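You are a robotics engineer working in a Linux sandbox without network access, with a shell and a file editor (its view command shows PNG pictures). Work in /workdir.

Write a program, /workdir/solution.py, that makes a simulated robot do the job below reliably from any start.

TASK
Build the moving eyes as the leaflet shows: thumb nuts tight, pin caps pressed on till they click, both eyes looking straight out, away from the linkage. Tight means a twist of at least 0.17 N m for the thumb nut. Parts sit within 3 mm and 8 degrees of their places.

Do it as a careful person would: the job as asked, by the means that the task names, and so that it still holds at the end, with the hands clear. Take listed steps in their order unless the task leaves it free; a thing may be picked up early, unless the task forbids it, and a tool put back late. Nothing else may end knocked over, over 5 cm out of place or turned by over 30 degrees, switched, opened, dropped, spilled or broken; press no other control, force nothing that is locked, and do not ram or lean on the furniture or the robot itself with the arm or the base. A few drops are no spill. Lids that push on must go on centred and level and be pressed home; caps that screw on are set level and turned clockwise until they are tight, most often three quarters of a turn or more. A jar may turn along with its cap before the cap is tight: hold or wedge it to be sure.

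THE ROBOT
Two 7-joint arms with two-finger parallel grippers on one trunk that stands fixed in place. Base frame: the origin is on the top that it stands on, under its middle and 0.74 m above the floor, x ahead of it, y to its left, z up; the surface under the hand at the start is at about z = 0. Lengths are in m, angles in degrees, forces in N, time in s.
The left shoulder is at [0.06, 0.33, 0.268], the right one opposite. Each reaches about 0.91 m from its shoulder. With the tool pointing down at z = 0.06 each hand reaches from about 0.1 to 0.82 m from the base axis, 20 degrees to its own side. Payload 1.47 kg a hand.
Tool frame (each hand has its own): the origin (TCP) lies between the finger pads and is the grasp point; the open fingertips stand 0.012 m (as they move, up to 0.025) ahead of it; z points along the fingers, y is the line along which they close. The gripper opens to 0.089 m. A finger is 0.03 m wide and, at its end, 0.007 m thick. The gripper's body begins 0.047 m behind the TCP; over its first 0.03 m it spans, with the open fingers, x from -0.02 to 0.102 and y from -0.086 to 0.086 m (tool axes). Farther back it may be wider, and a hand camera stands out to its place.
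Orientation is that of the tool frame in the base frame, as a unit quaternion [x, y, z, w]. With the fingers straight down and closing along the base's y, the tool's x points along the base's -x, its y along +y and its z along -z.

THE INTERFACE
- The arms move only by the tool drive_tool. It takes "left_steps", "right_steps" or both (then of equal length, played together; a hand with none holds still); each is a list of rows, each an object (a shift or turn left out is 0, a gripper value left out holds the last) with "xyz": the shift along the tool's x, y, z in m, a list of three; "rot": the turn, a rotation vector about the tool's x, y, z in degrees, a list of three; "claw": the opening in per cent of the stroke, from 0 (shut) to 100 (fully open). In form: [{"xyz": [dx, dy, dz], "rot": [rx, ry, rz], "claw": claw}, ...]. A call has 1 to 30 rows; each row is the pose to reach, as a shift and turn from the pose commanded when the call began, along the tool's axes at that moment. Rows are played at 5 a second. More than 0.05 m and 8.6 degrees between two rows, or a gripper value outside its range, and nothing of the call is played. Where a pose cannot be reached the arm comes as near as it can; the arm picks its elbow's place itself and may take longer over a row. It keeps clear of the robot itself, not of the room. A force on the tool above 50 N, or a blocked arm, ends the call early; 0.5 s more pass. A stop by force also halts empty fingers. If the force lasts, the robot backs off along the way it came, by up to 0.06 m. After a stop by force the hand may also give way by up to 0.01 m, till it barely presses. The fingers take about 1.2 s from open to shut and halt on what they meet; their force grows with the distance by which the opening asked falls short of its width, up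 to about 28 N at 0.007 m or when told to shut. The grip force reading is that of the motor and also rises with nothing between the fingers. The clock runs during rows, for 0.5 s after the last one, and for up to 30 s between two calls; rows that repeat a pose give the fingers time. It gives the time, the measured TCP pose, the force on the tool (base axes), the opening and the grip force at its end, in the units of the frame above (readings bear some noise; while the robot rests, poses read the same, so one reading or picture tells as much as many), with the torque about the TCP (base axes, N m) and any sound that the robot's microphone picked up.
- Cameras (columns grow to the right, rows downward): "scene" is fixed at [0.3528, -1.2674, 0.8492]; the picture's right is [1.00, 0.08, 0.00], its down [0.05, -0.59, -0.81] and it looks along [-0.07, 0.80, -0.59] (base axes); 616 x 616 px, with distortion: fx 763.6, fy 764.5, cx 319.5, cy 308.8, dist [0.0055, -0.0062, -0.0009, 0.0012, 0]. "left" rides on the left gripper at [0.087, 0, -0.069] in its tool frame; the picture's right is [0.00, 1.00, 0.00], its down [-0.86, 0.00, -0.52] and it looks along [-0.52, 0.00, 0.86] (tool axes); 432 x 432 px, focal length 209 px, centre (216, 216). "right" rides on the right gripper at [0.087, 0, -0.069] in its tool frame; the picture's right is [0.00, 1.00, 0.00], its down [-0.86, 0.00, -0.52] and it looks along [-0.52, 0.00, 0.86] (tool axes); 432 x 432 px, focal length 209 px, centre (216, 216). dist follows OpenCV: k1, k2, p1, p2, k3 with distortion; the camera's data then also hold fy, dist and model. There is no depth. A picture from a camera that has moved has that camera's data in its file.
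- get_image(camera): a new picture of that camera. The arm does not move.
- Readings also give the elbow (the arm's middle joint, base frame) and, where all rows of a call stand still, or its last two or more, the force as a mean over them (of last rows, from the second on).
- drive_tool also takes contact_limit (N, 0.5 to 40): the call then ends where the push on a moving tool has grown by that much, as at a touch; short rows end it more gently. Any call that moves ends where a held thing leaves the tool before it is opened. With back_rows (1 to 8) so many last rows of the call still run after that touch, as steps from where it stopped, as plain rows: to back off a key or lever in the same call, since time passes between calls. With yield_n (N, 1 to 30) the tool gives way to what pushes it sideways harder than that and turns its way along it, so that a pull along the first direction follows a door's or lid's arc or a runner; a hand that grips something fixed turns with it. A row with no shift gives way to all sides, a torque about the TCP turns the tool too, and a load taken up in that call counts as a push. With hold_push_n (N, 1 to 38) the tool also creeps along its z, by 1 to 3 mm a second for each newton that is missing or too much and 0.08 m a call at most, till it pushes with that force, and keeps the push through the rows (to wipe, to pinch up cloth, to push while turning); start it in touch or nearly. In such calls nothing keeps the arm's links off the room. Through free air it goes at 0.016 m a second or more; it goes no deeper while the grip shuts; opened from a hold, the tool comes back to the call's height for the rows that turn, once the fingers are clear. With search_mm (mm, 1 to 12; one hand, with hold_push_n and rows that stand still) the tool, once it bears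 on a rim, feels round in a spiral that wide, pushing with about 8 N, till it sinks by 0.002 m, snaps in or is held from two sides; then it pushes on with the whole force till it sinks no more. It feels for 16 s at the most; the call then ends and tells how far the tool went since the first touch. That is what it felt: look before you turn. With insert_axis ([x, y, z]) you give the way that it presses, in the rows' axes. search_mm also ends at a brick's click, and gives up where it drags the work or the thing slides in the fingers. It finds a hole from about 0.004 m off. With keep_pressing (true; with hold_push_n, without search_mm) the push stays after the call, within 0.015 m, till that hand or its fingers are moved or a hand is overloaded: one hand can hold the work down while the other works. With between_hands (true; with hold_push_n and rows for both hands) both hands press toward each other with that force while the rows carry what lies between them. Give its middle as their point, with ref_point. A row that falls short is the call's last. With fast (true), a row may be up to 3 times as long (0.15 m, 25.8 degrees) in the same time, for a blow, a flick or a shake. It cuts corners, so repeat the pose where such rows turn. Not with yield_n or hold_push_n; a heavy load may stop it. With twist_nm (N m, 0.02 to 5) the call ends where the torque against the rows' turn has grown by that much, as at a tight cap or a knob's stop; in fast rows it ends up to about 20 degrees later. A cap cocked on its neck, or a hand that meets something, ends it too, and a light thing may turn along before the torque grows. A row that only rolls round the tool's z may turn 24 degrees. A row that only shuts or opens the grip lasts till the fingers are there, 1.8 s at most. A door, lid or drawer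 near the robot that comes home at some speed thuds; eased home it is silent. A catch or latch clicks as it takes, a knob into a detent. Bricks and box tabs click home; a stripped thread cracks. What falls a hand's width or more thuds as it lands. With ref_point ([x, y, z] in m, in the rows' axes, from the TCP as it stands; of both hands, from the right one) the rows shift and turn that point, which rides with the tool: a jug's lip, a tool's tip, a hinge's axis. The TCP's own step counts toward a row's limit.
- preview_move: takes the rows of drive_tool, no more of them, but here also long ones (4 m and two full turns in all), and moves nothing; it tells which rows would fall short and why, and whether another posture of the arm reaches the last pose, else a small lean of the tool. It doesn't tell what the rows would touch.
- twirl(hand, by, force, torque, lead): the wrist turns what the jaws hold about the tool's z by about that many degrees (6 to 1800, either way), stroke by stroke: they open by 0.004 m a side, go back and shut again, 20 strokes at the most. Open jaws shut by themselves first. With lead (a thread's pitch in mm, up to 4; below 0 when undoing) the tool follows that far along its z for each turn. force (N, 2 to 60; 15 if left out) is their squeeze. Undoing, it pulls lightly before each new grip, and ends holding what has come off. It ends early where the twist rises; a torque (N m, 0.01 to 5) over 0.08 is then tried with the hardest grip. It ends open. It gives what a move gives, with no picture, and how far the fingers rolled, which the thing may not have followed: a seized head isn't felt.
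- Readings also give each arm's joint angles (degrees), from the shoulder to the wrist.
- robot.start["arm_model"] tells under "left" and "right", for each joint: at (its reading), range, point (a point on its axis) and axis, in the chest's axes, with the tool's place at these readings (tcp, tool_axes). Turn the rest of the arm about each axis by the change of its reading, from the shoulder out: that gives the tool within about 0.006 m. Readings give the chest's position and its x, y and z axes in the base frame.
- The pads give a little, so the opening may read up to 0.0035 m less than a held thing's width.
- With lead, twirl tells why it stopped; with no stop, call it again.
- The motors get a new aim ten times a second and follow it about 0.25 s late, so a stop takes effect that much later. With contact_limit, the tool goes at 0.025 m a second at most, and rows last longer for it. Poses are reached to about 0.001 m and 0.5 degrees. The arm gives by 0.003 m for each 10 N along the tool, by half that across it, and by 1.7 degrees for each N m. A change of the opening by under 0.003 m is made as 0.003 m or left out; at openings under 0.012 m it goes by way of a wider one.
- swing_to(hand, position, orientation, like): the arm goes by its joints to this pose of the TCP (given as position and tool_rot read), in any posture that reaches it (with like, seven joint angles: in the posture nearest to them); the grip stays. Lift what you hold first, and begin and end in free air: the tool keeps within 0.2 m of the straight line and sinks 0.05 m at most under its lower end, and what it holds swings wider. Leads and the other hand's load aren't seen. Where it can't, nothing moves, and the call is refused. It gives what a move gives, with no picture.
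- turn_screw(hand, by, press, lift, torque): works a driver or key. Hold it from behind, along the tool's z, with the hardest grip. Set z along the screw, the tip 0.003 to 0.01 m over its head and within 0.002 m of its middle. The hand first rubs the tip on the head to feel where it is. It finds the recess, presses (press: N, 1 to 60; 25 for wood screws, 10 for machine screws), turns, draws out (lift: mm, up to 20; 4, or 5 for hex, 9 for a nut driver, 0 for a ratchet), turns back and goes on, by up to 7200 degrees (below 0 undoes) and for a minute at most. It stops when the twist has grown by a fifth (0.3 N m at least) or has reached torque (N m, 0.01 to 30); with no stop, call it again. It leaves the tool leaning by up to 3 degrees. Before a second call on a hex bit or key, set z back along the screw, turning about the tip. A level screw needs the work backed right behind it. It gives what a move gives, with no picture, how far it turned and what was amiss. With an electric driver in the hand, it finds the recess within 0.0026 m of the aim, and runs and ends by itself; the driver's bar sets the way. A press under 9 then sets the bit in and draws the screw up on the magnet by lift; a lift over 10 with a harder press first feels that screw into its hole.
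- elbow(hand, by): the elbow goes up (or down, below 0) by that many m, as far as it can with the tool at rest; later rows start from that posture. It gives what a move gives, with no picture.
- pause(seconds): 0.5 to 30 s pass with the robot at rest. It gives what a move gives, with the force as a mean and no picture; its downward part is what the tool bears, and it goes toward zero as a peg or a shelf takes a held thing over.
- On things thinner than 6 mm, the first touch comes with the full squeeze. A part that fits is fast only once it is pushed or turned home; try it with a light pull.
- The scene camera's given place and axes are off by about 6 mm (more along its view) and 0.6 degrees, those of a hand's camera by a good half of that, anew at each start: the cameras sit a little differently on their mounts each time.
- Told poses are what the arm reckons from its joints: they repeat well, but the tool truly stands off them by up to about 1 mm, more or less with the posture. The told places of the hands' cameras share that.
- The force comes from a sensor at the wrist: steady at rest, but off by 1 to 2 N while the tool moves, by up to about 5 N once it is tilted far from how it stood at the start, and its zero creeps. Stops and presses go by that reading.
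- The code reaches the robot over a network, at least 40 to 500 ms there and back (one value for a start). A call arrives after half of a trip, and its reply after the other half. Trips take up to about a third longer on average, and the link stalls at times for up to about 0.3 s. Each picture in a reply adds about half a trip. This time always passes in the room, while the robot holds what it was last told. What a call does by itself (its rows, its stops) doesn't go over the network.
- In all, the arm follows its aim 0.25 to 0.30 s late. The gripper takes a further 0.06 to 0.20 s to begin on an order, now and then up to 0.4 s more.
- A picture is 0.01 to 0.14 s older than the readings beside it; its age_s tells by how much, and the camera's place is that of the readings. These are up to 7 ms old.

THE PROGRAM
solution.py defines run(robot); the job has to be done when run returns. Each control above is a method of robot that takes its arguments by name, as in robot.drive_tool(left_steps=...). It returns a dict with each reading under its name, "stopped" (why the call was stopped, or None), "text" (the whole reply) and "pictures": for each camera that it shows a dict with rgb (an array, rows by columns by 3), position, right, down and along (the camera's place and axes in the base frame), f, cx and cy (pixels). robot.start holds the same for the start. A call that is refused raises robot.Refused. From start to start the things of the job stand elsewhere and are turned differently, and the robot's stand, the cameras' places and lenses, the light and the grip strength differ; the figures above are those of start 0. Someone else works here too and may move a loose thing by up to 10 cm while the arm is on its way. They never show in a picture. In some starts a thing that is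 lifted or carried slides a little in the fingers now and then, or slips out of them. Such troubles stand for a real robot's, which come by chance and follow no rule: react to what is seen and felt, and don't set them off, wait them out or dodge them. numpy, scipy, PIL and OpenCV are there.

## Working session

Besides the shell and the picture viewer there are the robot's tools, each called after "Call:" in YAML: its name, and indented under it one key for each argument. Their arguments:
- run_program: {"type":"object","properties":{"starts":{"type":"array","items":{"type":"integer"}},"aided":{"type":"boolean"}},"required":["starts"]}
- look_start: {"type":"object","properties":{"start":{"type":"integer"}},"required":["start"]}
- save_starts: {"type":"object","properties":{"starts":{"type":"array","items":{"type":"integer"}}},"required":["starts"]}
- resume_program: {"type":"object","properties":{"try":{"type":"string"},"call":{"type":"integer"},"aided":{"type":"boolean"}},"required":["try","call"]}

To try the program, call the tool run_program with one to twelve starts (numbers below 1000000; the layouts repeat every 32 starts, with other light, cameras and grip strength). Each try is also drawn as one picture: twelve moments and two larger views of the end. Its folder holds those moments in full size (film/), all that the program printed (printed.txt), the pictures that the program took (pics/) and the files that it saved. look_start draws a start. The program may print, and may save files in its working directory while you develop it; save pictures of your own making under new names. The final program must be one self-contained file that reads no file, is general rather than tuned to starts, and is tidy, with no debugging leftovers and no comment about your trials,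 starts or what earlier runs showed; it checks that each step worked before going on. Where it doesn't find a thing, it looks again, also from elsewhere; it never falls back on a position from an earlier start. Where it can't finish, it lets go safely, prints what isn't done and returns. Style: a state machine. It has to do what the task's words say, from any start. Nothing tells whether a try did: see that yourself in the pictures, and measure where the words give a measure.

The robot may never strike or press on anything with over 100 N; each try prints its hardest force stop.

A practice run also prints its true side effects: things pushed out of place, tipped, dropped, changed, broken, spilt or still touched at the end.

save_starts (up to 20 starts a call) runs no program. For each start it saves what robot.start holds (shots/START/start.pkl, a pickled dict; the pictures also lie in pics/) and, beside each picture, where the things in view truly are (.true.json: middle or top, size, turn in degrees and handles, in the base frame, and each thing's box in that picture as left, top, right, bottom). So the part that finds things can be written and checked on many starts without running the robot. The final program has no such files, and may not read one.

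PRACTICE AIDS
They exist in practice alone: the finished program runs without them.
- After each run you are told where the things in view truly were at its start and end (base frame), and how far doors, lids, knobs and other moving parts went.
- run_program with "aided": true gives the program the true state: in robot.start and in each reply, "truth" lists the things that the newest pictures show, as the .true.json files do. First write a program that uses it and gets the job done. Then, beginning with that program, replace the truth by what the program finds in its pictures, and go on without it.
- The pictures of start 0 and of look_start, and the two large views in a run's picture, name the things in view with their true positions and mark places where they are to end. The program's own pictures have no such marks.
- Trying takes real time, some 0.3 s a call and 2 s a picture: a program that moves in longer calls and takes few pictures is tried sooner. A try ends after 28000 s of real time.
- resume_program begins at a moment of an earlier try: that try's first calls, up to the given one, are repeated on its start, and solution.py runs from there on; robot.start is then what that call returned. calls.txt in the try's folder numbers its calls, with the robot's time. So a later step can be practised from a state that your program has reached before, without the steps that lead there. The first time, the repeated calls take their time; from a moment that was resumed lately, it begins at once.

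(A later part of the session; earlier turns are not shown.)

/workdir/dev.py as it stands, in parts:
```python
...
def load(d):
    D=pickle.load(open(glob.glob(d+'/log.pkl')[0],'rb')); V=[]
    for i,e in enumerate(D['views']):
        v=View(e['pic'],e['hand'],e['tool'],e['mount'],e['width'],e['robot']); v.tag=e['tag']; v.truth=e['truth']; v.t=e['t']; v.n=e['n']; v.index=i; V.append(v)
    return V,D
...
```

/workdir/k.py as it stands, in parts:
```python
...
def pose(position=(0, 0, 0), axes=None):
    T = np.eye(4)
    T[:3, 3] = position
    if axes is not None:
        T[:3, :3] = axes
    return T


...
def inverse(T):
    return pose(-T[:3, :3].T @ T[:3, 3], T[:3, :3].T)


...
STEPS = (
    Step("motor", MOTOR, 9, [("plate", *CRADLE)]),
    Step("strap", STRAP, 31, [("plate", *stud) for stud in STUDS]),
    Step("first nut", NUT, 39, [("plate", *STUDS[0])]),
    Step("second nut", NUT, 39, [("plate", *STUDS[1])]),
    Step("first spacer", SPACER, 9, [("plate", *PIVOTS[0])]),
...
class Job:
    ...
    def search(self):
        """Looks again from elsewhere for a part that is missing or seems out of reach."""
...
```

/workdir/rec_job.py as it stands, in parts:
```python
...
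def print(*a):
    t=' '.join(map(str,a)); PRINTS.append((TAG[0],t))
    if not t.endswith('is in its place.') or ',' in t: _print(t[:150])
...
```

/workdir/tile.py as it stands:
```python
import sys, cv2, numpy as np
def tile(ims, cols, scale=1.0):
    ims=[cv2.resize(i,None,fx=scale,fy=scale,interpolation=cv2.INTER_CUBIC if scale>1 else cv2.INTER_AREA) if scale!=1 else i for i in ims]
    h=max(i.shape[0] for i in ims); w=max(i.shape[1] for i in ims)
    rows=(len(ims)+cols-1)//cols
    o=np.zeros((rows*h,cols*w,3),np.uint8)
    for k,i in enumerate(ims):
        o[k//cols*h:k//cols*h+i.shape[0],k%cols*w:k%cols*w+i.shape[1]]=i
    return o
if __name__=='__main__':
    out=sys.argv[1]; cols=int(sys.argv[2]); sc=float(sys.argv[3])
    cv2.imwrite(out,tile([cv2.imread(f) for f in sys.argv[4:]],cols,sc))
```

Call:
run_program:
  starts: [2,3,4,6,7,8,9,10,11,12,17,21]
  aided: true

```text
start 2: the program ran to its end; ended at 2171 s after 1071 calls; force stops 0; side effects: none; picture: runs/021_start2/film.png
truly, at the start (base frame, m): eye drive plate middle [0.327, -0.149, 0.024], turned -42.0 degrees; white spacer middle [0.498, -0.186, 0.009], turned 24.0 degrees; blue eye lever middle [0.402, -0.019, 0.013], turned -97.0 degrees; eyeball middle [0.281, 0.096, 0.017], turned 28.0 degrees; white spacer middle [0.211, 0.159, 0.009], turned -47.0 degrees; blue eye lever middle [0.1, -0.174, 0.013], turned 101.0 degrees; eyeball middle [0.173, 0.061, 0.017], turned 150.0 degrees; gear motor middle [0.499, -0.441, 0.017], turned -152.0 degrees; motor strap middle [0.562, -0.317, 0.004], turned 174.0 degrees; orange crank wheel middle [0.176, -0.242, 0.014], turned -2.0 degrees; red tie bar middle [0.138, 0.165, 0.012], turned -40.0 degrees; green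 link middle [0.711, -0.222, 0.004], turned -45.0 degrees; thumb nut middle [0.306, -0.354, 0.007], turned -58.0 degrees; thumb nut middle [0.492, -0.249, 0.007], turned 58.0 degrees; pin cap middle [0.362, 0.061, 0.007], turned 80.0 degrees; pin cap middle [0.155, -0.105, 0.007], turned 177.0 degrees
truly, at the end (base frame, m): eye drive plate middle [0.326, -0.149, 0.024], turned -43.0 degrees; white spacer middle [0.498, -0.186, 0.009], turned 24.0 degrees; blue eye lever middle [0.402, -0.019, 0.013], turned -97.0 degrees; eyeball middle [0.281, 0.096, 0.017], turned 28.0 degrees; white spacer middle [0.211, 0.159, 0.009], turned -47.0 degrees; blue eye lever middle [0.1, -0.174, 0.013], turned 101.0 degrees; eyeball middle [0.173, 0.061, 0.017], turned 150.0 degrees; gear motor middle [0.397, -0.162, 0.026], turned -43.0 degrees; motor strap middle [0.44, -0.332, 0.004], turned 1.0 degrees; orange crank wheel middle [0.176, -0.242, 0.014], turned -2.0 degrees; red tie bar middle [0.138, 0.165, 0.012], turned -40.0 degrees; green link middle [0.711, -0.222, 0.004], turned -45.0 degrees; thumb nut middle [0.306, -0.354, 0.007], turned -58.0 degrees; thumb nut middle [0.492, -0.249, 0.007], turned 58.0 degrees; pin cap middle [0.362, 0.061, 0.007], turned 80.0 degrees; pin cap middle [0.155, -0.105, 0.007], turned 177.0 degrees
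motor, grasp: the gear motor is not between the fingers
motor, insert: the gear motor does not go down
motor, insert: the gear motor does not go down
motor, insert: the gear motor does not go down
motor, insert: the gear motor does not go down
motor, insert: the gear motor does not go down
strap, insert: the motor strap does not go down
strap, insert: the motor strap does not go down
strap, insert: the motor strap does not go down
strap, insert: the motor strap does not go down
strap, insert: the motor strap does not go down
strap, insert: the motor strap does not go down
strap, insert: the motor strap does not go down
Giving up: the strap did not go in.
Not done: strap, first nut, second nut, first spacer, second spacer, first lever, second lever, crank, tie bar, link, first lever's cap, second lever'
real 2533s robot 2170s calls 1071 pics 144

start 3: the program ran to its end; ended at 2227 s after 1186 calls; force stops 0; side effects: none; picture: runs/021_start3/film.png
truly, at the start (base frame, m): eye drive plate middle [0.35, -0.144, 0.024], turned -45.0 degrees; white spacer middle [0.189, 0.087, 0.009], turned -19.0 degrees; blue eye lever middle [0.35, 0.235, 0.013], turned -12.0 degrees; eyeball middle [0.091, -0.113, 0.017], turned -4.0 degrees; white spacer middle [0.199, -0.156, 0.009], turned 161.0 degrees; blue eye lever middle [0.209, -0.025, 0.013], turned -141.0 degrees; eyeball middle [0.378, 0.012, 0.017], turned 47.0 degrees; gear motor middle [0.313, -0.365, 0.017], turned -49.0 degrees; motor strap middle [0.19, -0.268, 0.004], turned 133.0 degrees; orange crank wheel middle [0.61, -0.295, 0.014], turned -54.0 degrees; red tie bar middle [0.151, -0.078, 0.012], turned -64.0 degrees; green link middle [0.542, -0.123, 0.004], turned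 147.0 degrees; thumb nut middle [0.57, -0.219, 0.007], turned -101.0 degrees; thumb nut middle [0.477, -0.234, 0.007], turned 102.0 degrees; pin cap middle [0.269, 0.001, 0.007], turned -174.0 degrees; pin cap middle [0.247, 0.187, 0.007], turned 173.0 degrees
truly, at the end (base frame, m): eye drive plate middle [0.35, -0.145, 0.024], turned -45.0 degrees; white spacer middle [0.316, -0.19, 0.018], turned -66.0 degrees; blue eye lever middle [0.331, -0.174, 0.04], turned 46.0 degrees; eyeball middle [0.316, -0.191, 0.054], turned -45.0 degrees; white spacer middle [0.259, -0.133, 0.018], turned 173.0 degrees; blue eye lever middle [0.275, -0.118, 0.04], turned 45.0 degrees; eyeball middle [0.259, -0.134, 0.054], turned -45.0 degrees; gear motor middle [0.421, -0.161, 0.025], turned -46.0 degrees; motor strap middle [0.438, -0.177, 0.035], turned -135.0 degrees; orange crank wheel middle [0.405, -0.144, 0.047], turned -47.0 degrees; red tie bar middle [0.319, -0.13, 0.049], turned -45.0 degrees; green link middle [0.357, -0.141, 0.049], turned -17.0 degrees; thumb nut middle [0.417, -0.199, 0.045], turned 165.0 degrees; thumb nut middle [0.459, -0.157, 0.045], turned -76.0 degrees; pin cap middle [0.395, -0.153, 0.06], turned 142.0 degrees; pin cap middle [0.347, -0.158, 0.052], turned 139.0 degrees
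strap, approach: the left hand has no way to [ 0.189 -0.265  0.03 ]
strap, approach: the left hand has no way to [ 0.189 -0.265  0.027]
strap, set_down: the left hand has no way to [ 0.001 -0.182  0.027]
The second nut is tight.
The first nut is tight.
first lever, insert: the eye lever does not go down
first lever, set_down: the left hand has no way to [ 0.18  -0.222  0.026]
first lever, insert: the eye lever does not go down
first lever, insert: the eye lever does not go down
first lever, insert: the eye lever does not go down
first lever, insert: the eye lever does not go down
The moving eyes are built.
real 3481s robot 2227s calls 1186 pics 194

start 4: the program ran to its end; ended at 1265 s after 653 calls; force stops 0; side effects: none; picture: runs/021_start4/film.png
truly, at the start (base frame, m): eye drive plate middle [0.346, 0.251, 0.024], turned -90.0 degrees; white spacer middle [0.186, 0.347, 0.009], turned -69.0 degrees; blue eye lever middle [0.416, 0.501, 0.013], turned 45.0 degrees; eyeball middle [0.489, 0.475, 0.017], turned -96.0 degrees; white spacer middle [0.51, 0.538, 0.009], turned -121.0 degrees; blue eye lever middle [0.271, 0.409, 0.013], turned -25.0 degrees; eyeball middle [0.487, 0.635, 0.017], turned -41.0 degrees; gear motor middle [0.163, 0.178, 0.017], turned -43.0 degrees; motor strap middle [0.219, 0.03, 0.004], turned 152.0 degrees; orange crank wheel middle [0.49, 0.191, 0.014], turned 159.0 degrees; red tie bar middle [0.263, 0.533, 0.012], turned 56.0 degrees; green link middle [0.541, -0.052, 0.004], turned -9.0 degrees; thumb nut middle [0.358, 0.019, 0.007], turned -92.0 degrees; thumb nut middle [0.405, -0.045, 0.007], turned 112.0 degrees; pin cap middle [0.348, 0.412, 0.007], turned 178.0 degrees; pin cap middle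 [0.55, 0.531, 0.007], turned 154.0 degrees
truly, at the end (base frame, m): eye drive plate middle [0.345, 0.25, 0.024], turned -90.0 degrees; white spacer middle [0.289, 0.323, 0.018], turned -145.0 degrees; blue eye lever middle [0.31, 0.243, 0.04], turned -1.0 degrees; eyeball middle [0.289, 0.322, 0.054], turned -88.0 degrees; white spacer middle [0.288, 0.243, 0.018], turned -160.0 degrees; blue eye lever middle [0.311, 0.323, 0.04], turned 1.0 degrees; eyeball middle [0.288, 0.244, 0.054], turned -91.0 degrees; gear motor middle [0.383, 0.189, 0.025], turned -91.0 degrees; motor strap middle [0.384, 0.165, 0.035], turned 180.0 degrees; orange crank wheel middle [0.384, 0.213, 0.047], turned -91.0 degrees; red tie bar middle [0.333, 0.283, 0.049], turned 90.0 degrees; green link middle [0.352, 0.248, 0.049], turned 118.0 degrees; thumb nut middle [0.413, 0.165, 0.045], turned 68.0 degrees; thumb nut middle [0.353, 0.165, 0.045], turned 127.0 degrees; pin cap middle [0.371, 0.213, 0.06], turned 139.0 degrees; pin cap middle [0.333, 0.324, 0.052], turned 141.0 degrees
motor, approach: the right hand has no way to [0.158 0.184 0.034]
first nut, approach: the thumb nut is not where it was
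The second nut is tight.
The first nut is tight.
The moving eyes are built.
real 1972s robot 1265s calls 653 pics 140

start 6: the program ran to its end; ended at 1358 s after 737 calls; force stops 0; side effects: none; picture: runs/021_start6/film.png
truly, at the start (base frame, m): eye drive plate middle [0.321, -0.221, 0.024], turned 48.0 degrees; white spacer middle [0.207, -0.015, 0.009], turned 36.0 degrees; blue eye lever middle [0.175, 0.12, 0.013], turned -129.0 degrees; eyeball middle [0.178, 0.036, 0.017], turned 28.0 degrees; white spacer middle [0.308, 0.07, 0.009], turned -93.0 degrees; blue eye lever middle [0.349, 0.241, 0.013], turned 74.0 degrees; eyeball middle [0.317, -0.03, 0.017], turned -17.0 degrees; gear motor middle [0.552, -0.379, 0.017], turned -132.0 degrees; motor strap middle [0.52, -0.257, 0.004], turned -112.0 degrees; orange crank wheel middle [0.709, -0.163, 0.014], turned -125.0 degrees; red tie bar middle [0.146, -0.074, 0.012], turned -19.0 degrees; green link middle [0.6, -0.211, 0.004], turned -57.0 degrees; thumb nut middle [0.39, -0.484, 0.007], turned -172.0 degrees; thumb nut middle [0.48, -0.16, 0.007], turned 67.0 degrees; pin cap middle [0.475, -0.071, 0.007], turned -74.0 degrees; pin cap middle [0.409, -0.028, 0.007], turned -172.0 degrees
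truly, at the end (base frame, m): eye drive plate middle [0.32, -0.22, 0.024], turned 48.0 degrees; white spacer middle [0.367, -0.252, 0.018], turned 40.0 degrees; blue eye lever middle [0.297, -0.298, 0.04], turned 140.0 degrees; eyeball middle [0.368, -0.251, 0.054], turned 51.0 degrees; white spacer middle [0.315, -0.312, 0.018], turned -130.0 degrees; blue eye lever middle [0.35, -0.238, 0.04], turned 141.0 degrees; eyeball middle [0.315, -0.312, 0.054], turned 50.0 degrees; gear motor middle [0.333, -0.148, 0.025], turned 48.0 degrees; motor strap middle [0.347, -0.131, 0.035], turned -42.0 degrees; orange crank wheel middle [0.316, -0.166, 0.047], turned 46.0 degrees; red tie bar middle [0.306, -0.253, 0.049], turned 49.0 degrees; green link middle [0.316, -0.214, 0.049], turned -104.0 degrees; thumb nut middle [0.326, -0.111, 0.045], turned 48.0 degrees; thumb nut middle [0.37, -0.15, 0.045], turned 54.0 degrees; pin cap middle [0.326, -0.175, 0.06], turned -72.0 degrees; pin cap middle [0.28, -0.283, 0.052], turned 172.0 degrees
The second nut is tight.
The first nut is tight.
first lever, insert: the eye lever does not go down
second lever, grasp: the eye lever is not between the fingers
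The moving eyes are built.
real 2084s robot 1358s calls 737 pics 152

start 7: the program ran to its end; ended at 1378 s after 727 calls; force stops 0; side effects: none; picture: runs/021_start7/film.png
truly, at the start (base frame, m): eye drive plate middle [0.315, -0.109, 0.024], turned -45.0 degrees; white spacer middle [0.202, -0.214, 0.009], turned 107.0 degrees; blue eye lever middle [0.183, 0.005, 0.013], turned -41.0 degrees; eyeball middle [0.098, 0.21, 0.017], turned 31.0 degrees; white spacer middle [0.283, 0.282, 0.009], turned -169.0 degrees; blue eye lever middle [0.039, -0.148, 0.013], turned 163.0 degrees; eyeball middle [0.203, 0.082, 0.017], turned 105.0 degrees; gear motor middle [0.484, -0.22, 0.017], turned -155.0 degrees; motor strap middle [0.43, -0.297, 0.004], turned -54.0 degrees; orange crank wheel middle [0.226, -0.285, 0.014], turned -135.0 degrees; red tie bar middle [0.141, 0.105, 0.012], turned -129.0 degrees; green link middle [0.32, -0.403, 0.004], turned -101.0 degrees; thumb nut middle [0.535, -0.296, 0.007], turned 30.0 degrees; thumb nut middle [0.587, -0.223, 0.007], turned -48.0 degrees; pin cap middle [0.21, 0.209, 0.007], turned 134.0 degrees; pin cap middle [0.244, 0.111, 0.007], turned 136.0 degrees
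truly, at the end (base frame, m): eye drive plate middle [0.314, -0.109, 0.024], turned -45.0 degrees; white spacer middle [0.223, -0.097, 0.018], turned 115.0 degrees; blue eye lever middle [0.239, -0.082, 0.04], turned 44.0 degrees; eyeball middle [0.279, -0.155, 0.054], turned -47.0 degrees; white spacer middle [0.279, -0.154, 0.018], turned 158.0 degrees; blue eye lever middle [0.296, -0.139, 0.04], turned 43.0 degrees; eyeball middle [0.223, -0.097, 0.054], turned -48.0 degrees; gear motor middle [0.386, -0.126, 0.025], turned -46.0 degrees; motor strap middle [0.402, -0.142, 0.035], turned -135.0 degrees; orange crank wheel middle [0.369, -0.109, 0.047], turned -45.0 degrees; red tie bar middle [0.284, -0.095, 0.049], turned 135.0 degrees; green link middle [0.322, -0.107, 0.049], turned -17.0 degrees; thumb nut middle [0.423, -0.122, 0.045], turned -138.0 degrees; thumb nut middle [0.38, -0.164, 0.045], turned -49.0 degrees; pin cap middle [0.256, -0.066, 0.052], turned 114.0 degrees; pin cap middle [0.284, -0.095, 0.06], turned 115.0 degrees
The second nut is tight.
The first nut is tight.
second spacer, grasp: the spacer is not between the fingers
second lever's cap, grasp: the pin cap is not between the fingers
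second lever's cap, grasp: the pin cap is not between the fingers
second lever's cap, grasp: the pin cap is not between the fingers
The moving eyes are built.
real 2061s robot 1378s calls 727 pics 152

start 8: the program ran to its end; ended at 1570 s after 853 calls; force stops 0; side effects: none; picture: runs/021_start8/film.png
truly, at the start (base frame, m): eye drive plate middle [0.354, 0.248, 0.024], turned -86.0 degrees; white spacer middle [0.485, 0.355, 0.009], turned -159.0 degrees; eyeball middle [0.387, 0.578, 0.017], turned -162.0 degrees; white spacer middle [0.329, 0.421, 0.009], turned 5.0 degrees; blue eye lever middle [0.564, 0.575, 0.013], turned -11.0 degrees; eyeball middle [0.397, 0.412, 0.017], turned -16.0 degrees; gear motor middle [0.49, 0.111, 0.017], turned 89.0 degrees; motor strap middle [0.18, 0.169, 0.004], turned -101.0 degrees; orange crank wheel middle [0.49, 0.249, 0.014], turned -173.0 degrees; red tie bar middle [0.494, 0.455, 0.012], turned 69.0 degrees; green link middle [0.479, -0.053, 0.004], turned -149.0 degrees; thumb nut middle [0.361, 0.042, 0.007], turned 81.0 degrees; thumb nut middle [0.415, 0.02, 0.007], turned -63.0 degrees; pin cap middle [0.205, 0.342, 0.007], turned 40.0 degrees; pin cap middle [0.479, 0.316, 0.007], turned 92.0 degrees; pin cap middle [0.228, 0.29, 0.007], turned -88.0 degrees
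truly, at the end (base frame, m): eye drive plate middle [0.353, 0.247, 0.024], turned -87.0 degrees; white spacer middle [0.293, 0.316, 0.018], turned -32.0 degrees; blue eye lever middle [0.319, 0.238, 0.04], turned 3.0 degrees; eyeball middle [0.297, 0.237, 0.054], turned -87.0 degrees; white spacer middle [0.297, 0.236, 0.018], turned -35.0 degrees; blue eye lever middle [0.315, 0.318, 0.04], turned 3.0 degrees; eyeball middle [0.293, 0.317, 0.054], turned -88.0 degrees; gear motor middle [0.396, 0.189, 0.025], turned -87.0 degrees; motor strap middle [0.397, 0.165, 0.035], turned 3.0 degrees; orange crank wheel middle [0.394, 0.213, 0.047], turned -90.0 degrees; red tie bar middle [0.339, 0.279, 0.049], turned 93.0 degrees; green link middle [0.361, 0.246, 0.049], turned -58.0 degrees; thumb nut middle [0.427, 0.166, 0.045], turned -93.0 degrees; thumb nut middle [0.367, 0.163, 0.045], turned -158.0 degrees; pin cap middle [0.381, 0.213, 0.06], turned -8.0 degrees; pin cap middle [0.338, 0.319, 0.052], turned 87.0 degrees
strap, approach: the motor strap is not where it was
strap, approach: the motor strap is not where it was
strap, approach: the motor strap is not where it was
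first nut, approach: the thumb nut is not where it was
The second nut is tight.
The first nut is tight.
tie bar, grasp: the tie bar is not between the fingers
link, insert: the link does not go down
first lever's cap, approach: the right hand has no way to [0.226 0.291 0.031]
first lever's cap, approach: the right hand has no way to [0.226 0.291 0.031]
first lever's cap, approach: the right hand has no way to [0.226 0.291 0.031]
first lever's cap, approach: the right hand has no way to [0.226 0.291 0.031]
The moving eyes are built.
real 2446s robot 1570s calls 853 pics 168

start 9: the program ran to its end; ended at 1489 s after 792 calls; force stops 0; side effects: none; picture: runs/021_start9/film.png
truly, at the start (base frame, m): eye drive plate middle [0.35, -0.144, 0.024], turned -45.0 degrees; white spacer middle [0.183, -0.003, 0.009], turned -75.0 degrees; blue eye lever middle [0.09, 0.163, 0.013], turned 136.0 degrees; eyeball middle [0.264, 0.021, 0.017], turned -82.0 degrees; white spacer middle [0.12, -0.178, 0.009], turned 171.0 degrees; blue eye lever middle [0.074, -0.084, 0.013], turned 31.0 degrees; eyeball middle [0.286, 0.107, 0.017], turned 43.0 degrees; gear motor middle [0.509, -0.111, 0.017], turned 105.0 degrees; motor strap middle [0.601, -0.226, 0.004], turned -175.0 degrees; orange crank wheel middle [0.346, -0.431, 0.014], turned -86.0 degrees; red tie bar middle [0.196, 0.089, 0.012], turned -34.0 degrees; green link middle [0.466, -0.292, 0.004], turned -43.0 degrees; thumb nut middle [0.243, -0.368, 0.007], turned 109.0 degrees; thumb nut middle [0.223, -0.222, 0.007], turned 32.0 degrees; pin cap middle [0.231, 0.197, 0.007], turned -115.0 degrees; pin cap middle [0.093, 0.068, 0.007], turned -177.0 degrees
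truly, at the end (base frame, m): eye drive plate middle [0.35, -0.146, 0.024], turned -46.0 degrees; white spacer middle [0.26, -0.133, 0.018], turned -70.0 degrees; blue eye lever middle [0.276, -0.118, 0.04], turned 43.0 degrees; eyeball middle [0.26, -0.134, 0.054], turned -47.0 degrees; white spacer middle [0.315, -0.19, 0.018], turned -162.0 degrees; blue eye lever middle [0.332, -0.175, 0.04], turned 43.0 degrees; eyeball middle [0.315, -0.191, 0.054], turned -47.0 degrees; gear motor middle [0.421, -0.163, 0.025], turned -46.0 degrees; motor strap middle [0.438, -0.179, 0.035], turned -136.0 degrees; orange crank wheel middle [0.404, -0.145, 0.047], turned -44.0 degrees; red tie bar middle [0.32, -0.131, 0.049], turned -46.0 degrees; green link middle [0.357, -0.143, 0.049], turned -17.0 degrees; thumb nut middle [0.459, -0.159, 0.045], turned -96.0 degrees; thumb nut middle [0.416, -0.201, 0.045], turned 22.0 degrees; pin cap middle [0.348, -0.16, 0.052], turned -160.0 degrees; pin cap middle [0.32, -0.131, 0.06], turned 18.0 degrees
first nut, grasp: the thumb nut is not between the fingers
second nut, approach: the left hand has no way to [0.342 0.249 0.03 ]
The second nut is tight.
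The first nut is tight.
first spacer, approach: the left hand has no way to [ 0.125 -0.177  0.03 ]
second spacer, approach: the left hand has no way to [ 0.117 -0.176  0.03 ]
second spacer, approach: the left hand has no way to [ 0.117 -0.176  0.03 ]
second spacer, approach: the left hand has no way to [ 0.117 -0.176  0.03 ]
second spacer, approach: the left hand has no way to [ 0.117 -0.176  0.03 ]
second spacer, approach: the left hand has no way to [ 0.117 -0.176  0.03 ]
second lever, approach: the left hand has no way to [ 0.068 -0.088  0.031]
The moving eyes are built.
real 2273s robot 1489s calls 792 pics 153

start 10: the program ran to its end; ended at 1020 s after 448 calls; force stops 0; side effects: none; picture: runs/021_start10/film.png
truly, at the start (base frame, m): eye drive plate middle [0.351, -0.144, 0.024], turned -47.0 degrees; white spacer middle [0.355, 0.254, 0.009], turned -122.0 degrees; blue eye lever middle [0.126, 0.119, 0.013], turned 143.0 degrees; eyeball middle [0.455, -0.049, 0.017], turned 17.0 degrees; white spacer middle [0.414, -0.002, 0.009], turned 76.0 degrees; eyeball middle [0.286, 0.032, 0.017], turned -79.0 degrees; gear motor middle [0.407, -0.337, 0.017], turned 100.0 degrees; motor strap middle [0.535, -0.207, 0.004], turned -70.0 degrees; orange crank wheel middle [0.475, -0.294, 0.014], turned -10.0 degrees; green link middle [0.613, -0.251, 0.004], turned 13.0 degrees; thumb nut middle [0.285, -0.284, 0.007], turned 81.0 degrees; thumb nut middle [0.422, -0.506, 0.007], turned -142.0 degrees; pin cap middle [0.375, 0.054, 0.007], turned -37.0 degrees; pin cap middle [0.202, 0.059, 0.007], turned 91.0 degrees; pin cap middle [0.448, -0.245, 0.007], turned 91.0 degrees; pin cap middle [0.506, -0.351, 0.007], turned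 56.0 degrees
truly, at the end (base frame, m): eye drive plate middle [0.347, -0.142, 0.024], turned -48.0 degrees; white spacer middle [0.467, -0.011, 0.008], turned -133.0 degrees; blue eye lever middle [0.126, 0.119, 0.013], turned 143.0 degrees; eyeball middle [0.455, -0.049, 0.017], turned 17.0 degrees; white spacer middle [0.256, -0.127, 0.018], turned 66.0 degrees; blue eye lever middle [0.181, 0.016, 0.013], turned 153.0 degrees; eyeball middle [0.286, 0.032, 0.017], turned -79.0 degrees; gear motor middle [0.416, -0.16, 0.025], turned -48.0 degrees; motor strap middle [0.433, -0.178, 0.035], turned -138.0 degrees; orange crank wheel middle [0.475, -0.294, 0.014], turned -10.0 degrees; red tie bar middle [0.159, -0.191, 0.012], turned 143.0 degrees; green link middle [0.613, -0.251, 0.004], turned 13.0 degrees; thumb nut middle [0.411, -0.199, 0.045], turned 90.0 degrees; thumb nut middle [0.455, -0.158, 0.045], turned 39.0 degrees; pin cap middle [0.375, 0.054, 0.007], turned -37.0 degrees; pin cap middle [0.202, 0.059, 0.007], turned 91.0 degrees
first nut, grasp: the thumb nut is not between the fingers
first nut, grasp: the thumb nut is not between the fingers
first nut, grasp: the thumb nut is not between the fingers
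The second nut is tight.
The first nut is tight.
second spacer, carry: the right hand did not get there: stopped in row 7 (right hand): the held thing left the tool; the commanded pose is now the mea
Giving up: no spacer was found within reach.
Not done: second spacer, first lever, second lever, crank, tie bar, link, first lever's cap, second lever's cap, tie bar's cap, crank's cap, first eye
real 1316s robot 1020s calls 448 pics 107

start 11: the program ran to its end; ended at 1543 s after 841 calls; force stops 0; side effects: none; picture: runs/021_start11/film.png
truly, at the start (base frame, m): eye drive plate middle [0.35, -0.144, 0.024], turned -45.0 degrees; blue eye lever middle [0.214, 0.006, 0.013], turned -97.0 degrees; eyeball middle [0.27, 0.069, 0.017], turned 146.0 degrees; white spacer middle [0.318, 0.027, 0.009], turned 147.0 degrees; blue eye lever middle [0.445, -0.047, 0.013], turned 101.0 degrees; eyeball middle [0.116, -0.072, 0.017], turned -110.0 degrees; gear motor middle [0.52, -0.307, 0.017], turned -58.0 degrees; motor strap middle [0.43, -0.491, 0.004], turned 5.0 degrees; orange crank wheel middle [0.669, -0.233, 0.014], turned -16.0 degrees; red tie bar middle [0.178, 0.092, 0.012], turned 35.0 degrees; green link middle [0.552, -0.173, 0.004], turned 19.0 degrees; thumb nut middle [0.273, -0.272, 0.007], turned 69.0 degrees; thumb nut middle [0.379, -0.333, 0.007], turned -99.0 degrees; pin cap middle [0.513, -0.098, 0.007], turned -106.0 degrees; pin cap middle [0.502, -0.143, 0.007], turned -135.0 degrees; pin cap middle [0.483, -0.238, 0.007], turned 69.0 degrees
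truly, at the end (base frame, m): eye drive plate middle [0.349, -0.144, 0.024], turned -46.0 degrees; white spacer middle [0.314, -0.189, 0.018], turned 112.0 degrees; blue eye lever middle [0.274, -0.116, 0.04], turned 44.0 degrees; eyeball middle [0.314, -0.189, 0.054], turned -47.0 degrees; white spacer middle [0.257, -0.131, 0.018], turned 124.0 degrees; blue eye lever middle [0.33, -0.174, 0.04], turned 43.0 degrees; eyeball middle [0.258, -0.132, 0.054], turned -47.0 degrees; gear motor middle [0.419, -0.162, 0.025], turned -46.0 degrees; motor strap middle [0.436, -0.179, 0.035], turned 44.0 degrees; orange crank wheel middle [0.403, -0.144, 0.047], turned -47.0 degrees; red tie bar middle [0.318, -0.129, 0.049], turned -46.0 degrees; green link middle [0.356, -0.141, 0.049], turned 162.0 degrees; thumb nut middle [0.457, -0.158, 0.045], turned 47.0 degrees; thumb nut middle [0.414, -0.2, 0.045], turned -82.0 degrees; pin cap middle [0.318, -0.129, 0.06], turned -163.0 degrees; pin cap middle [0.393, -0.153, 0.06], turned -176.0 degrees
motor, approach: the gear motor is not where it was
The second nut is tight.
The first nut is tight.
first spacer, grasp: the spacer is not between the fingers
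first lever, insert: the left hand has no way to [ 0.267 -0.123  0.051]
first lever, carry: the left hand did not get there: stopped in row 15 (left hand): the held thing left the tool; the commanded pose is now the measur
link, insert: the link does not go down
The moving eyes are built.
real 2542s robot 1543s calls 841 pics 173

start 12: the program ran to its end; ended at 1503 s after 755 calls; force stops 0; side effects: none; picture: runs/021_start12/film.png
truly, at the start (base frame, m): eye drive plate middle [0.35, -0.144, 0.024], turned -45.0 degrees; white spacer middle [0.288, 0.029, 0.009], turned 9.0 degrees; blue eye lever middle [0.353, 0.194, 0.013], turned 66.0 degrees; eyeball middle [0.209, 0.016, 0.017], turned -10.0 degrees; white spacer middle [0.089, 0.069, 0.009], turned 91.0 degrees; blue eye lever middle [0.171, 0.129, 0.013], turned 1.0 degrees; eyeball middle [0.447, -0.045, 0.017], turned -102.0 degrees; gear motor middle [0.187, -0.256, 0.017], turned 5.0 degrees; motor strap middle [0.411, -0.309, 0.004], turned -162.0 degrees; orange crank wheel middle [0.519, -0.421, 0.014], turned 143.0 degrees; red tie bar middle [0.11, -0.138, 0.012], turned 125.0 degrees; green link middle [0.59, -0.242, 0.004], turned 162.0 degrees; thumb nut middle [0.375, -0.382, 0.007], turned -147.0 degrees; thumb nut middle [0.53, -0.128, 0.007], turned 87.0 degrees; pin cap middle [0.209, -0.171, 0.007], turned -162.0 degrees; pin cap middle [0.196, -0.076, 0.007], turned 171.0 degrees
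truly, at the end (base frame, m): eye drive plate middle [0.349, -0.145, 0.024], turned -45.0 degrees; white spacer middle [0.257, -0.133, 0.018], turned -7.0 degrees; blue eye lever middle [0.33, -0.175, 0.04], turned 44.0 degrees; eyeball middle [0.258, -0.133, 0.054], turned -47.0 degrees; white spacer middle [0.314, -0.189, 0.018], turned -61.0 degrees; blue eye lever middle [0.274, -0.118, 0.04], turned 43.0 degrees; eyeball middle [0.314, -0.191, 0.054], turned -47.0 degrees; gear motor middle [0.419, -0.162, 0.025], turned -46.0 degrees; motor strap middle [0.436, -0.178, 0.035], turned -135.0 degrees; orange crank wheel middle [0.403, -0.145, 0.047], turned -43.0 degrees; red tie bar middle [0.318, -0.13, 0.049], turned 134.0 degrees; green link middle [0.356, -0.142, 0.049], turned 162.0 degrees; thumb nut middle [0.415, -0.2, 0.045], turned -140.0 degrees; thumb nut middle [0.457, -0.158, 0.045], turned -97.0 degrees; pin cap middle [0.318, -0.13, 0.06], turned -150.0 degrees; pin cap middle [0.29, -0.102, 0.052], turned -177.0 degrees
motor, approach: the left hand has no way to [ 0.181 -0.256  0.034]
strap, insert: the motor strap does not go down
The second nut is tight.
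The first nut is tight.
The moving eyes are built.
real 2260s robot 1502s calls 755 pics 153

start 17: the program ran to its end; ended at 1112 s after 444 calls; force stops 0; side effects: none; picture: runs/021_start17/film.png
truly, at the start (base frame, m): eye drive plate middle [0.35, -0.144, 0.024], turned -45.0 degrees; white spacer middle [0.102, -0.027, 0.009], turned -33.0 degrees; blue eye lever middle [0.501, -0.225, 0.013], turned 179.0 degrees; eyeball middle [0.485, -0.085, 0.017], turned 10.0 degrees; white spacer middle [0.161, -0.152, 0.009], turned 179.0 degrees; blue eye lever middle [0.319, 0.057, 0.013], turned -80.0 degrees; eyeball middle [0.389, 0.017, 0.017], turned 123.0 degrees; gear motor middle [0.311, -0.326, 0.017], turned 29.0 degrees; motor strap middle [0.674, -0.204, 0.004], turned -82.0 degrees; orange crank wheel middle [0.381, -0.353, 0.014], turned -20.0 degrees; red tie bar middle [0.218, 0.064, 0.012], turned 120.0 degrees; green link middle [0.312, -0.44, 0.004], turned -108.0 degrees; thumb nut middle [0.54, -0.273, 0.007], turned -85.0 degrees; thumb nut middle [0.549, -0.36, 0.007], turned 132.0 degrees; pin cap middle [0.112, -0.068, 0.007], turned 83.0 degrees; pin cap middle [0.219, -0.259, 0.007], turned 114.0 degrees
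truly, at the end (base frame, m): eye drive plate middle [0.348, -0.146, 0.024], turned -46.0 degrees; white spacer middle [0.257, -0.133, 0.018], turned -84.0 degrees; blue eye lever middle [0.501, -0.225, 0.013], turned 179.0 degrees; eyeball middle [0.485, -0.085, 0.017], turned 10.0 degrees; white spacer middle [0.277, -0.146, 0.018], turned 153.0 degrees; blue eye lever middle [0.319, 0.057, 0.013], turned -80.0 degrees; eyeball middle [0.389, 0.017, 0.017], turned 123.0 degrees; gear motor middle [0.419, -0.163, 0.025], turned -46.0 degrees; motor strap middle [0.435, -0.18, 0.035], turned 44.0 degrees; orange crank wheel middle [0.381, -0.353, 0.014], turned -20.0 degrees; red tie bar middle [0.218, 0.064, 0.012], turned 120.0 degrees; green link middle [0.312, -0.44, 0.004], turned -108.0 degrees; thumb nut middle [0.414, -0.202, 0.045], turned -179.0 degrees; thumb nut middle [0.457, -0.16, 0.045], turned -26.0 degrees; pin cap middle [0.112, -0.068, 0.007], turned 83.0 degrees; pin cap middle [0.219, -0.259, 0.007], turned 114.0 degrees
motor, grasp: the gear motor is not between the fingers
The second nut is tight.
The first nut is tight.
first spacer, carry: the left hand did not get there: stopped in row 13 (left hand): the held thing left the tool; the commanded pose is now the measu
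first spacer, grasp: the spacer is not between the fingers
Giving up: no spacer was found within reach.
Not done: second spacer, first lever, second lever, crank, tie bar, link, first lever's cap, second lever's cap, tie bar's cap, crank's cap, first eye
real 1331s robot 1112s calls 444 pics 105

start 21: the program ran to its end; ended at 1242 s after 673 calls; force stops 0; side effects: none; picture: runs/021_start21/film.png
truly, at the start (base frame, m): eye drive plate middle [0.338, -0.14, 0.024], turned -43.0 degrees; white spacer middle [0.113, -0.164, 0.009], turned 37.0 degrees; blue eye lever middle [0.21, -0.037, 0.013], turned 46.0 degrees; eyeball middle [0.143, 0.186, 0.017], turned -122.0 degrees; white spacer middle [0.205, -0.179, 0.009], turned 8.0 degrees; blue eye lever middle [0.191, 0.003, 0.013], turned 56.0 degrees; eyeball middle [0.19, 0.099, 0.017], turned -106.0 degrees; gear motor middle [0.404, -0.012, 0.017], turned 137.0 degrees; motor strap middle [0.176, -0.25, 0.004], turned -14.0 degrees; orange crank wheel middle [0.457, -0.374, 0.014], turned 5.0 degrees; red tie bar middle [0.084, 0.076, 0.012], turned 121.0 degrees; green link middle [0.545, -0.285, 0.004], turned -147.0 degrees; thumb nut middle [0.587, -0.325, 0.007], turned 30.0 degrees; thumb nut middle [0.516, -0.133, 0.007], turned -153.0 degrees; pin cap middle [0.254, 0.142, 0.007], turned 66.0 degrees; pin cap middle [0.327, 0.066, 0.007], turned -148.0 degrees
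truly, at the end (base frame, m): eye drive plate middle [0.336, -0.142, 0.024], turned -45.0 degrees; white spacer middle [0.302, -0.187, 0.018], turned 53.0 degrees; blue eye lever middle [0.317, -0.172, 0.04], turned 45.0 degrees; eyeball middle [0.302, -0.188, 0.054], turned -45.0 degrees; white spacer middle [0.245, -0.131, 0.018], turned 12.0 degrees; blue eye lever middle [0.261, -0.115, 0.04], turned 45.0 degrees; eyeball middle [0.245, -0.131, 0.054], turned -45.0 degrees; gear motor middle [0.407, -0.158, 0.025], turned -45.0 degrees; motor strap middle [0.424, -0.174, 0.035], turned 45.0 degrees; orange crank wheel middle [0.391, -0.141, 0.047], turned -44.0 degrees; red tie bar middle [0.305, -0.127, 0.049], turned 135.0 degrees; green link middle [0.343, -0.139, 0.049], turned -17.0 degrees; thumb nut middle [0.445, -0.154, 0.045], turned -149.0 degrees; thumb nut middle [0.403, -0.197, 0.045], turned -176.0 degrees; pin cap middle [0.333, -0.156, 0.052], turned 29.0 degrees; pin cap middle [0.305, -0.127, 0.06], turned -166.0 degrees
motor, grasp: the gear motor is not between the fingers
second nut, carry: the right hand did not get there: stopped in row 3 (right hand): the held thing left the tool; the commanded pose is now the measur
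second nut, approach: the thumb nut is not where it was
The second nut is tight.
The first nut is tight.
The moving eyes are built.
real 1929s robot 1242s calls 673 pics 147
```

```bash
cd /workdir && python3 ev.py 021_start2/ '^[01]:insert' full 2>/dev/null | cut -c1-118 | sed -n '1,10p;225,236p'; python3 - <<'E'
import pickle,glob,re,numpy as np
for d in sorted(glob.glob('runs/021_*')):
    D=pickle.load(open(d+'/log.pkl','rb')); out=[]
    for e in D['events']:
        if e['tag'].endswith(':insert'):
            cs=[c for c in D['calls'] if e['n0']<c[0]<=e['n']]
            p=sum(c[2].get('contact_limit')==3 for c in cs); s=any('search_mm' in c[2] for c in cs); ok=re.search('RELEASE|RUN',e['out'])
            if p>1 or s and e['tag'][0] not in '23' or not ok: out.append(e['tag'].split(':')[0]+(f'p{p}' if p else '')+'S'*s+('' if ok else 'x'))
    print(d[9:],' '.join(out)[:260])
E
```

```text
start10 0p13x 0p7 1p5 2Sx
start11 0p13x 0p13x 0p12 5S 6p1x 6p5x 10p13x 10p13x 10p13x
start12 1p13x 1p13x 1p13x 6p3 7p6 8S
start17 0p13x 0p4 4Sx 4S
start2 0p13x 0p13x 0p13x 0p13x 0p13x 0p13x 0p13x 0p13x 0p13x 0p13x 0p13x 0p13x 0p13x 0p13x 0p13x 0p13x 0p13x 0p12 1p13x 1p9x 1p2x 1p13x 1p6x 1p2x 1p13x 1p13x 1p13x 1p13x 1p13x 1p13x 1p13x 1p13x 1p13x 1p13x 1p13x 1p13x 1p13x 1p13x 1p13x
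start21 1p2 5S 6p8 12S 13S
start3 0p7 1p3 5S 6p13x 6p13x 6p13x 6p13x 6p13x 6p13x 6p13x 6p13x 6p13x 6p13x 6p13x 6p13x 6p13x 6p13x 6p13x 6p13x 6p13x 6p4 8S 14S 15S
start4 6p3 8S 11S 14S
start6 0p3 6p9x 6p9x 6p9x 6p2 7p5 8S 11S
start7 6p13x 6p13x 6p6 7p5 8S 9p2 16S
start8 0p3 7p4 10p13x 10p13x 10p13x 10p3
start9 0p13x 0p4 6p11 7p5 8S 10p2 13S
```

```bash
cd /workdir && cat > d22.py <<'E'
from dev import *
import sys
D=pickle.load(open('runs/'+sys.argv[1]+'/log.pkl','rb')); k=0
for e in D['events']:
    if e['tag']==sys.argv[2]+':insert':
        k+=1
        if k>int(sys.argv[3]): break
        s=e['snap']; h=s['move']['hand']; st=STEPS[int(sys.argv[2])]
        print('lean',s['move']['lean'],'turn',s['move']['turn'],'entry z',st.z+st.kind.entry)
        o=[]
        for c in D['calls']:
            if e['n0']<c[0]<=e['n'] and c[1]=='drive_tool':
                r=c[3]; T=pose(r[h+'_position'],Rotation.from_quat(r[h+'_tool_rot']).as_matrix())@s['in_hand']; U=inverse(s['plate'])@T
                m=re.search(r'row (\d+)',r['stopped'] or '')
                o.append(f"({U[0,3]*1e3:.1f},{U[1,3]*1e3:.1f},{U[2,3]*1e3:.1f}) {m.group(1) if m else '-'}/{len(c[2][h+'_steps'])} {r[h+'_ft_force'][2]}")
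        print(' | '.join(o))
E
sed -i '1a import re' d22.py; python3 d22.py 021_start2 0 1;  python3 d22.py 021_start2 1 1; python3 d22.py 021_start3 6 1; python3 d22.py 021_start11 10 1; python3 d22.py 021_start12 1 1; python3 d22.py 021_start9 6 1;  python3 d22.py 021_start10 0 2
```

```text
lean 0 turn 0 entry z 16.5
(62.4,38.4,16.4) 10/16 0.2 | (60.5,38.5,16.2) 10/16 0.4 | (61.9,38.2,16.5) 10/16 0.2 | (61.9,38.2,16.4) 10/16 0.6 | (61.0,39.2,16.3) 11/16 0.1 | (61.1,38.5,16.3) 11/16 -0.1 | (61.7,38.6,16.3) 10/16 0.5 | (60.2,38.0,16.6) 12/16 1.0 | (63.1,38.7,16.4) 12/16 0.1 | (60.1,38.0,16.2) 11/16 0.3 | (62.6,39.1,16.1) 13/16 0.1 | (60.5,39.8,16.4) 13/16 0.7 | (63.1,37.3,16.5) 13/16 0.9 | (62.7,36.5,28.2) -/3 -0.6
lean 12 turn 0 entry z 47
(85.9,38.3,45.9) 12/16 -0.5 | (85.1,39.2,45.9) 11/16 -0.1 | (85.3,37.7,46.1) 13/16 -0.1 | (85.4,39.0,45.9) 12/16 -0.1 | (86.0,38.9,45.8) 12/16 0.0 | (84.9,37.8,45.8) 12/16 -0.4 | (85.7,38.9,45.6) 12/16 -0.4 | (85.6,39.9,45.9) 15/16 0.3 | (85.0,36.4,45.7) 13/16 -0.1 | (85.1,39.7,45.6) 12/16 -0.3 | (86.4,37.2,45.3) 12/16 -0.2 | (86.3,40.0,45.6) 12/16 -0.1 | (84.5,37.1,45.6) 14/16 -0.1 | (84.3,36.8,58.7) -/3 -1.0
lean 0 turn 180 entry z 44
(-72.5,-34.1,42.9) 14/16 -0.9 | (-72.5,-33.9,43.1) 14/16 -0.8 | (-72.0,-34.2,43.3) 14/16 -0.4 | (-73.6,-34.3,42.1) 16/16 -0.5 | (-71.2,-34.2,44.1) 13/16 -0.3 | (-73.4,-34.1,42.8) 15/16 -0.3 | (-72.3,-33.9,42.9) 14/16 -0.3 | (-72.7,-33.1,43.0) 15/16 0.1 | (-72.4,-34.2,43.4) 14/16 -0.2 | (-72.8,-34.1,42.8) 12/16 -0.7 | (-73.0,-34.6,42.9) 13/16 -0.5 | (-70.8,-33.6,44.1) 12/16 0.0 | (-73.4,-34.3,42.2) 16/16 -0.4 | (-73.8,-34.2,55.9) -/3 -0.8
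lean 0 turn 0 entry z 61
(3.1,7.1,61.4) 12/16 0.4 | (3.4,8.4,61.2) 12/16 0.2 | (2.3,7.3,61.1) 12/16 0.4 | (2.5,7.3,61.5) 12/16 0.1 | (2.8,7.5,61.1) 12/16 0.6 | (3.2,7.9,61.1) 12/16 0.2 | (3.0,7.2,61.2) 12/16 0.3 | (3.7,8.1,61.2) 12/16 0.2 | (1.7,7.5,61.2) 11/16 0.6 | (2.8,9.1,61.3) 8/16 0.3 | (2.7,6.4,61.6) 12/16 0.5 | (3.7,6.9,61.2) 11/16 0.4 | (1.6,8.1,61.0) 12/16 0.6 | (1.2,8.6,72.9) -/3 -0.6
lean 0 turn 180 entry z 47
(85.4,38.0,47.0) 11/16 0.5 | (85.8,38.8,46.7) 9/16 0.3 | (85.3,38.4,46.7) 12/16 0.4 | (85.0,38.3,46.8) 9/16 0.3 | (86.0,38.5,46.7) 10/16 0.5 | (85.9,38.6,47.0) 13/16 0.8 | (85.2,38.4,46.9) 10/16 0.5 | (85.4,40.8,46.0) 14/16 0.3 | (85.7,36.1,46.4) 12/16 0.4 | (84.8,39.6,46.8) 12/16 0.7 | (85.8,37.6,46.5) 10/16 0.4 | (86.3,39.7,46.6) 12/16 0.6 | (84.7,37.2,46.7) 12/16 0.7 | (84.5,37.0,59.3) -/3 -0.5
lean 0 turn 180 entry z 44
(-72.0,-33.9,43.2) 11/16 1.3 | (-72.7,-33.1,43.7) 11/16 1.1 | (-71.9,-34.5,43.1) 14/16 1.4 | (-73.4,-34.5,44.1) 10/16 1.0 | (-71.8,-34.1,42.7) 14/16 0.6 | (-72.5,-33.5,43.1) 11/16 0.7 | (-72.7,-34.3,43.8) 10/16 0.5 | (-72.0,-32.7,44.2) 9/16 1.0 | (-72.5,-34.8,43.0) 14/16 1.1 | (-73.9,-33.6,44.5) 11/16 0.5 | (-71.3,-34.6,40.4) -/16 0.6 | (-71.6,-34.2,27.5) 11/12 0.9
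lean 0 turn 0 entry z 16.5
(61.5,38.2,16.1) 11/16 -0.2 | (60.7,38.6,15.9) 14/16 0.2 | (62.8,38.4,15.8) 13/16 0.1 | (61.2,38.5,15.7) 14/16 0.4 | (61.3,39.1,15.7) 12/16 -0.1 | (61.1,38.7,15.8) 14/16 0.3 | (61.6,37.9,15.8) 14/16 0.2 | (60.0,38.4,16.0) 11/16 0.3 | (63.4,39.0,15.6) 14/16 0.7 | (60.5,37.4,15.8) 12/16 0.2 | (62.4,39.6,15.9) 13/16 -0.2 | (60.5,39.1,15.8) 13/16 0.3 | (62.5,37.3,15.9) 13/16 -0.1 | (62.7,37.6,28.2) -/3 -0.9
lean 0 turn 0 entry z 16.5
(61.8,37.9,16.2) 9/16 0.0 | (60.6,38.4,16.0) 12/16 0.1 | (62.2,38.9,16.0) 13/16 -0.2 | (61.7,37.4,16.2) 11/16 0.1 | (61.4,39.6,16.4) 14/16 0.4 | (61.3,38.9,16.1) 13/16 0.6 | (61.3,38.4,13.6) -/16 -1.1 | (61.6,38.7,9.1) 5/7 0.0
```

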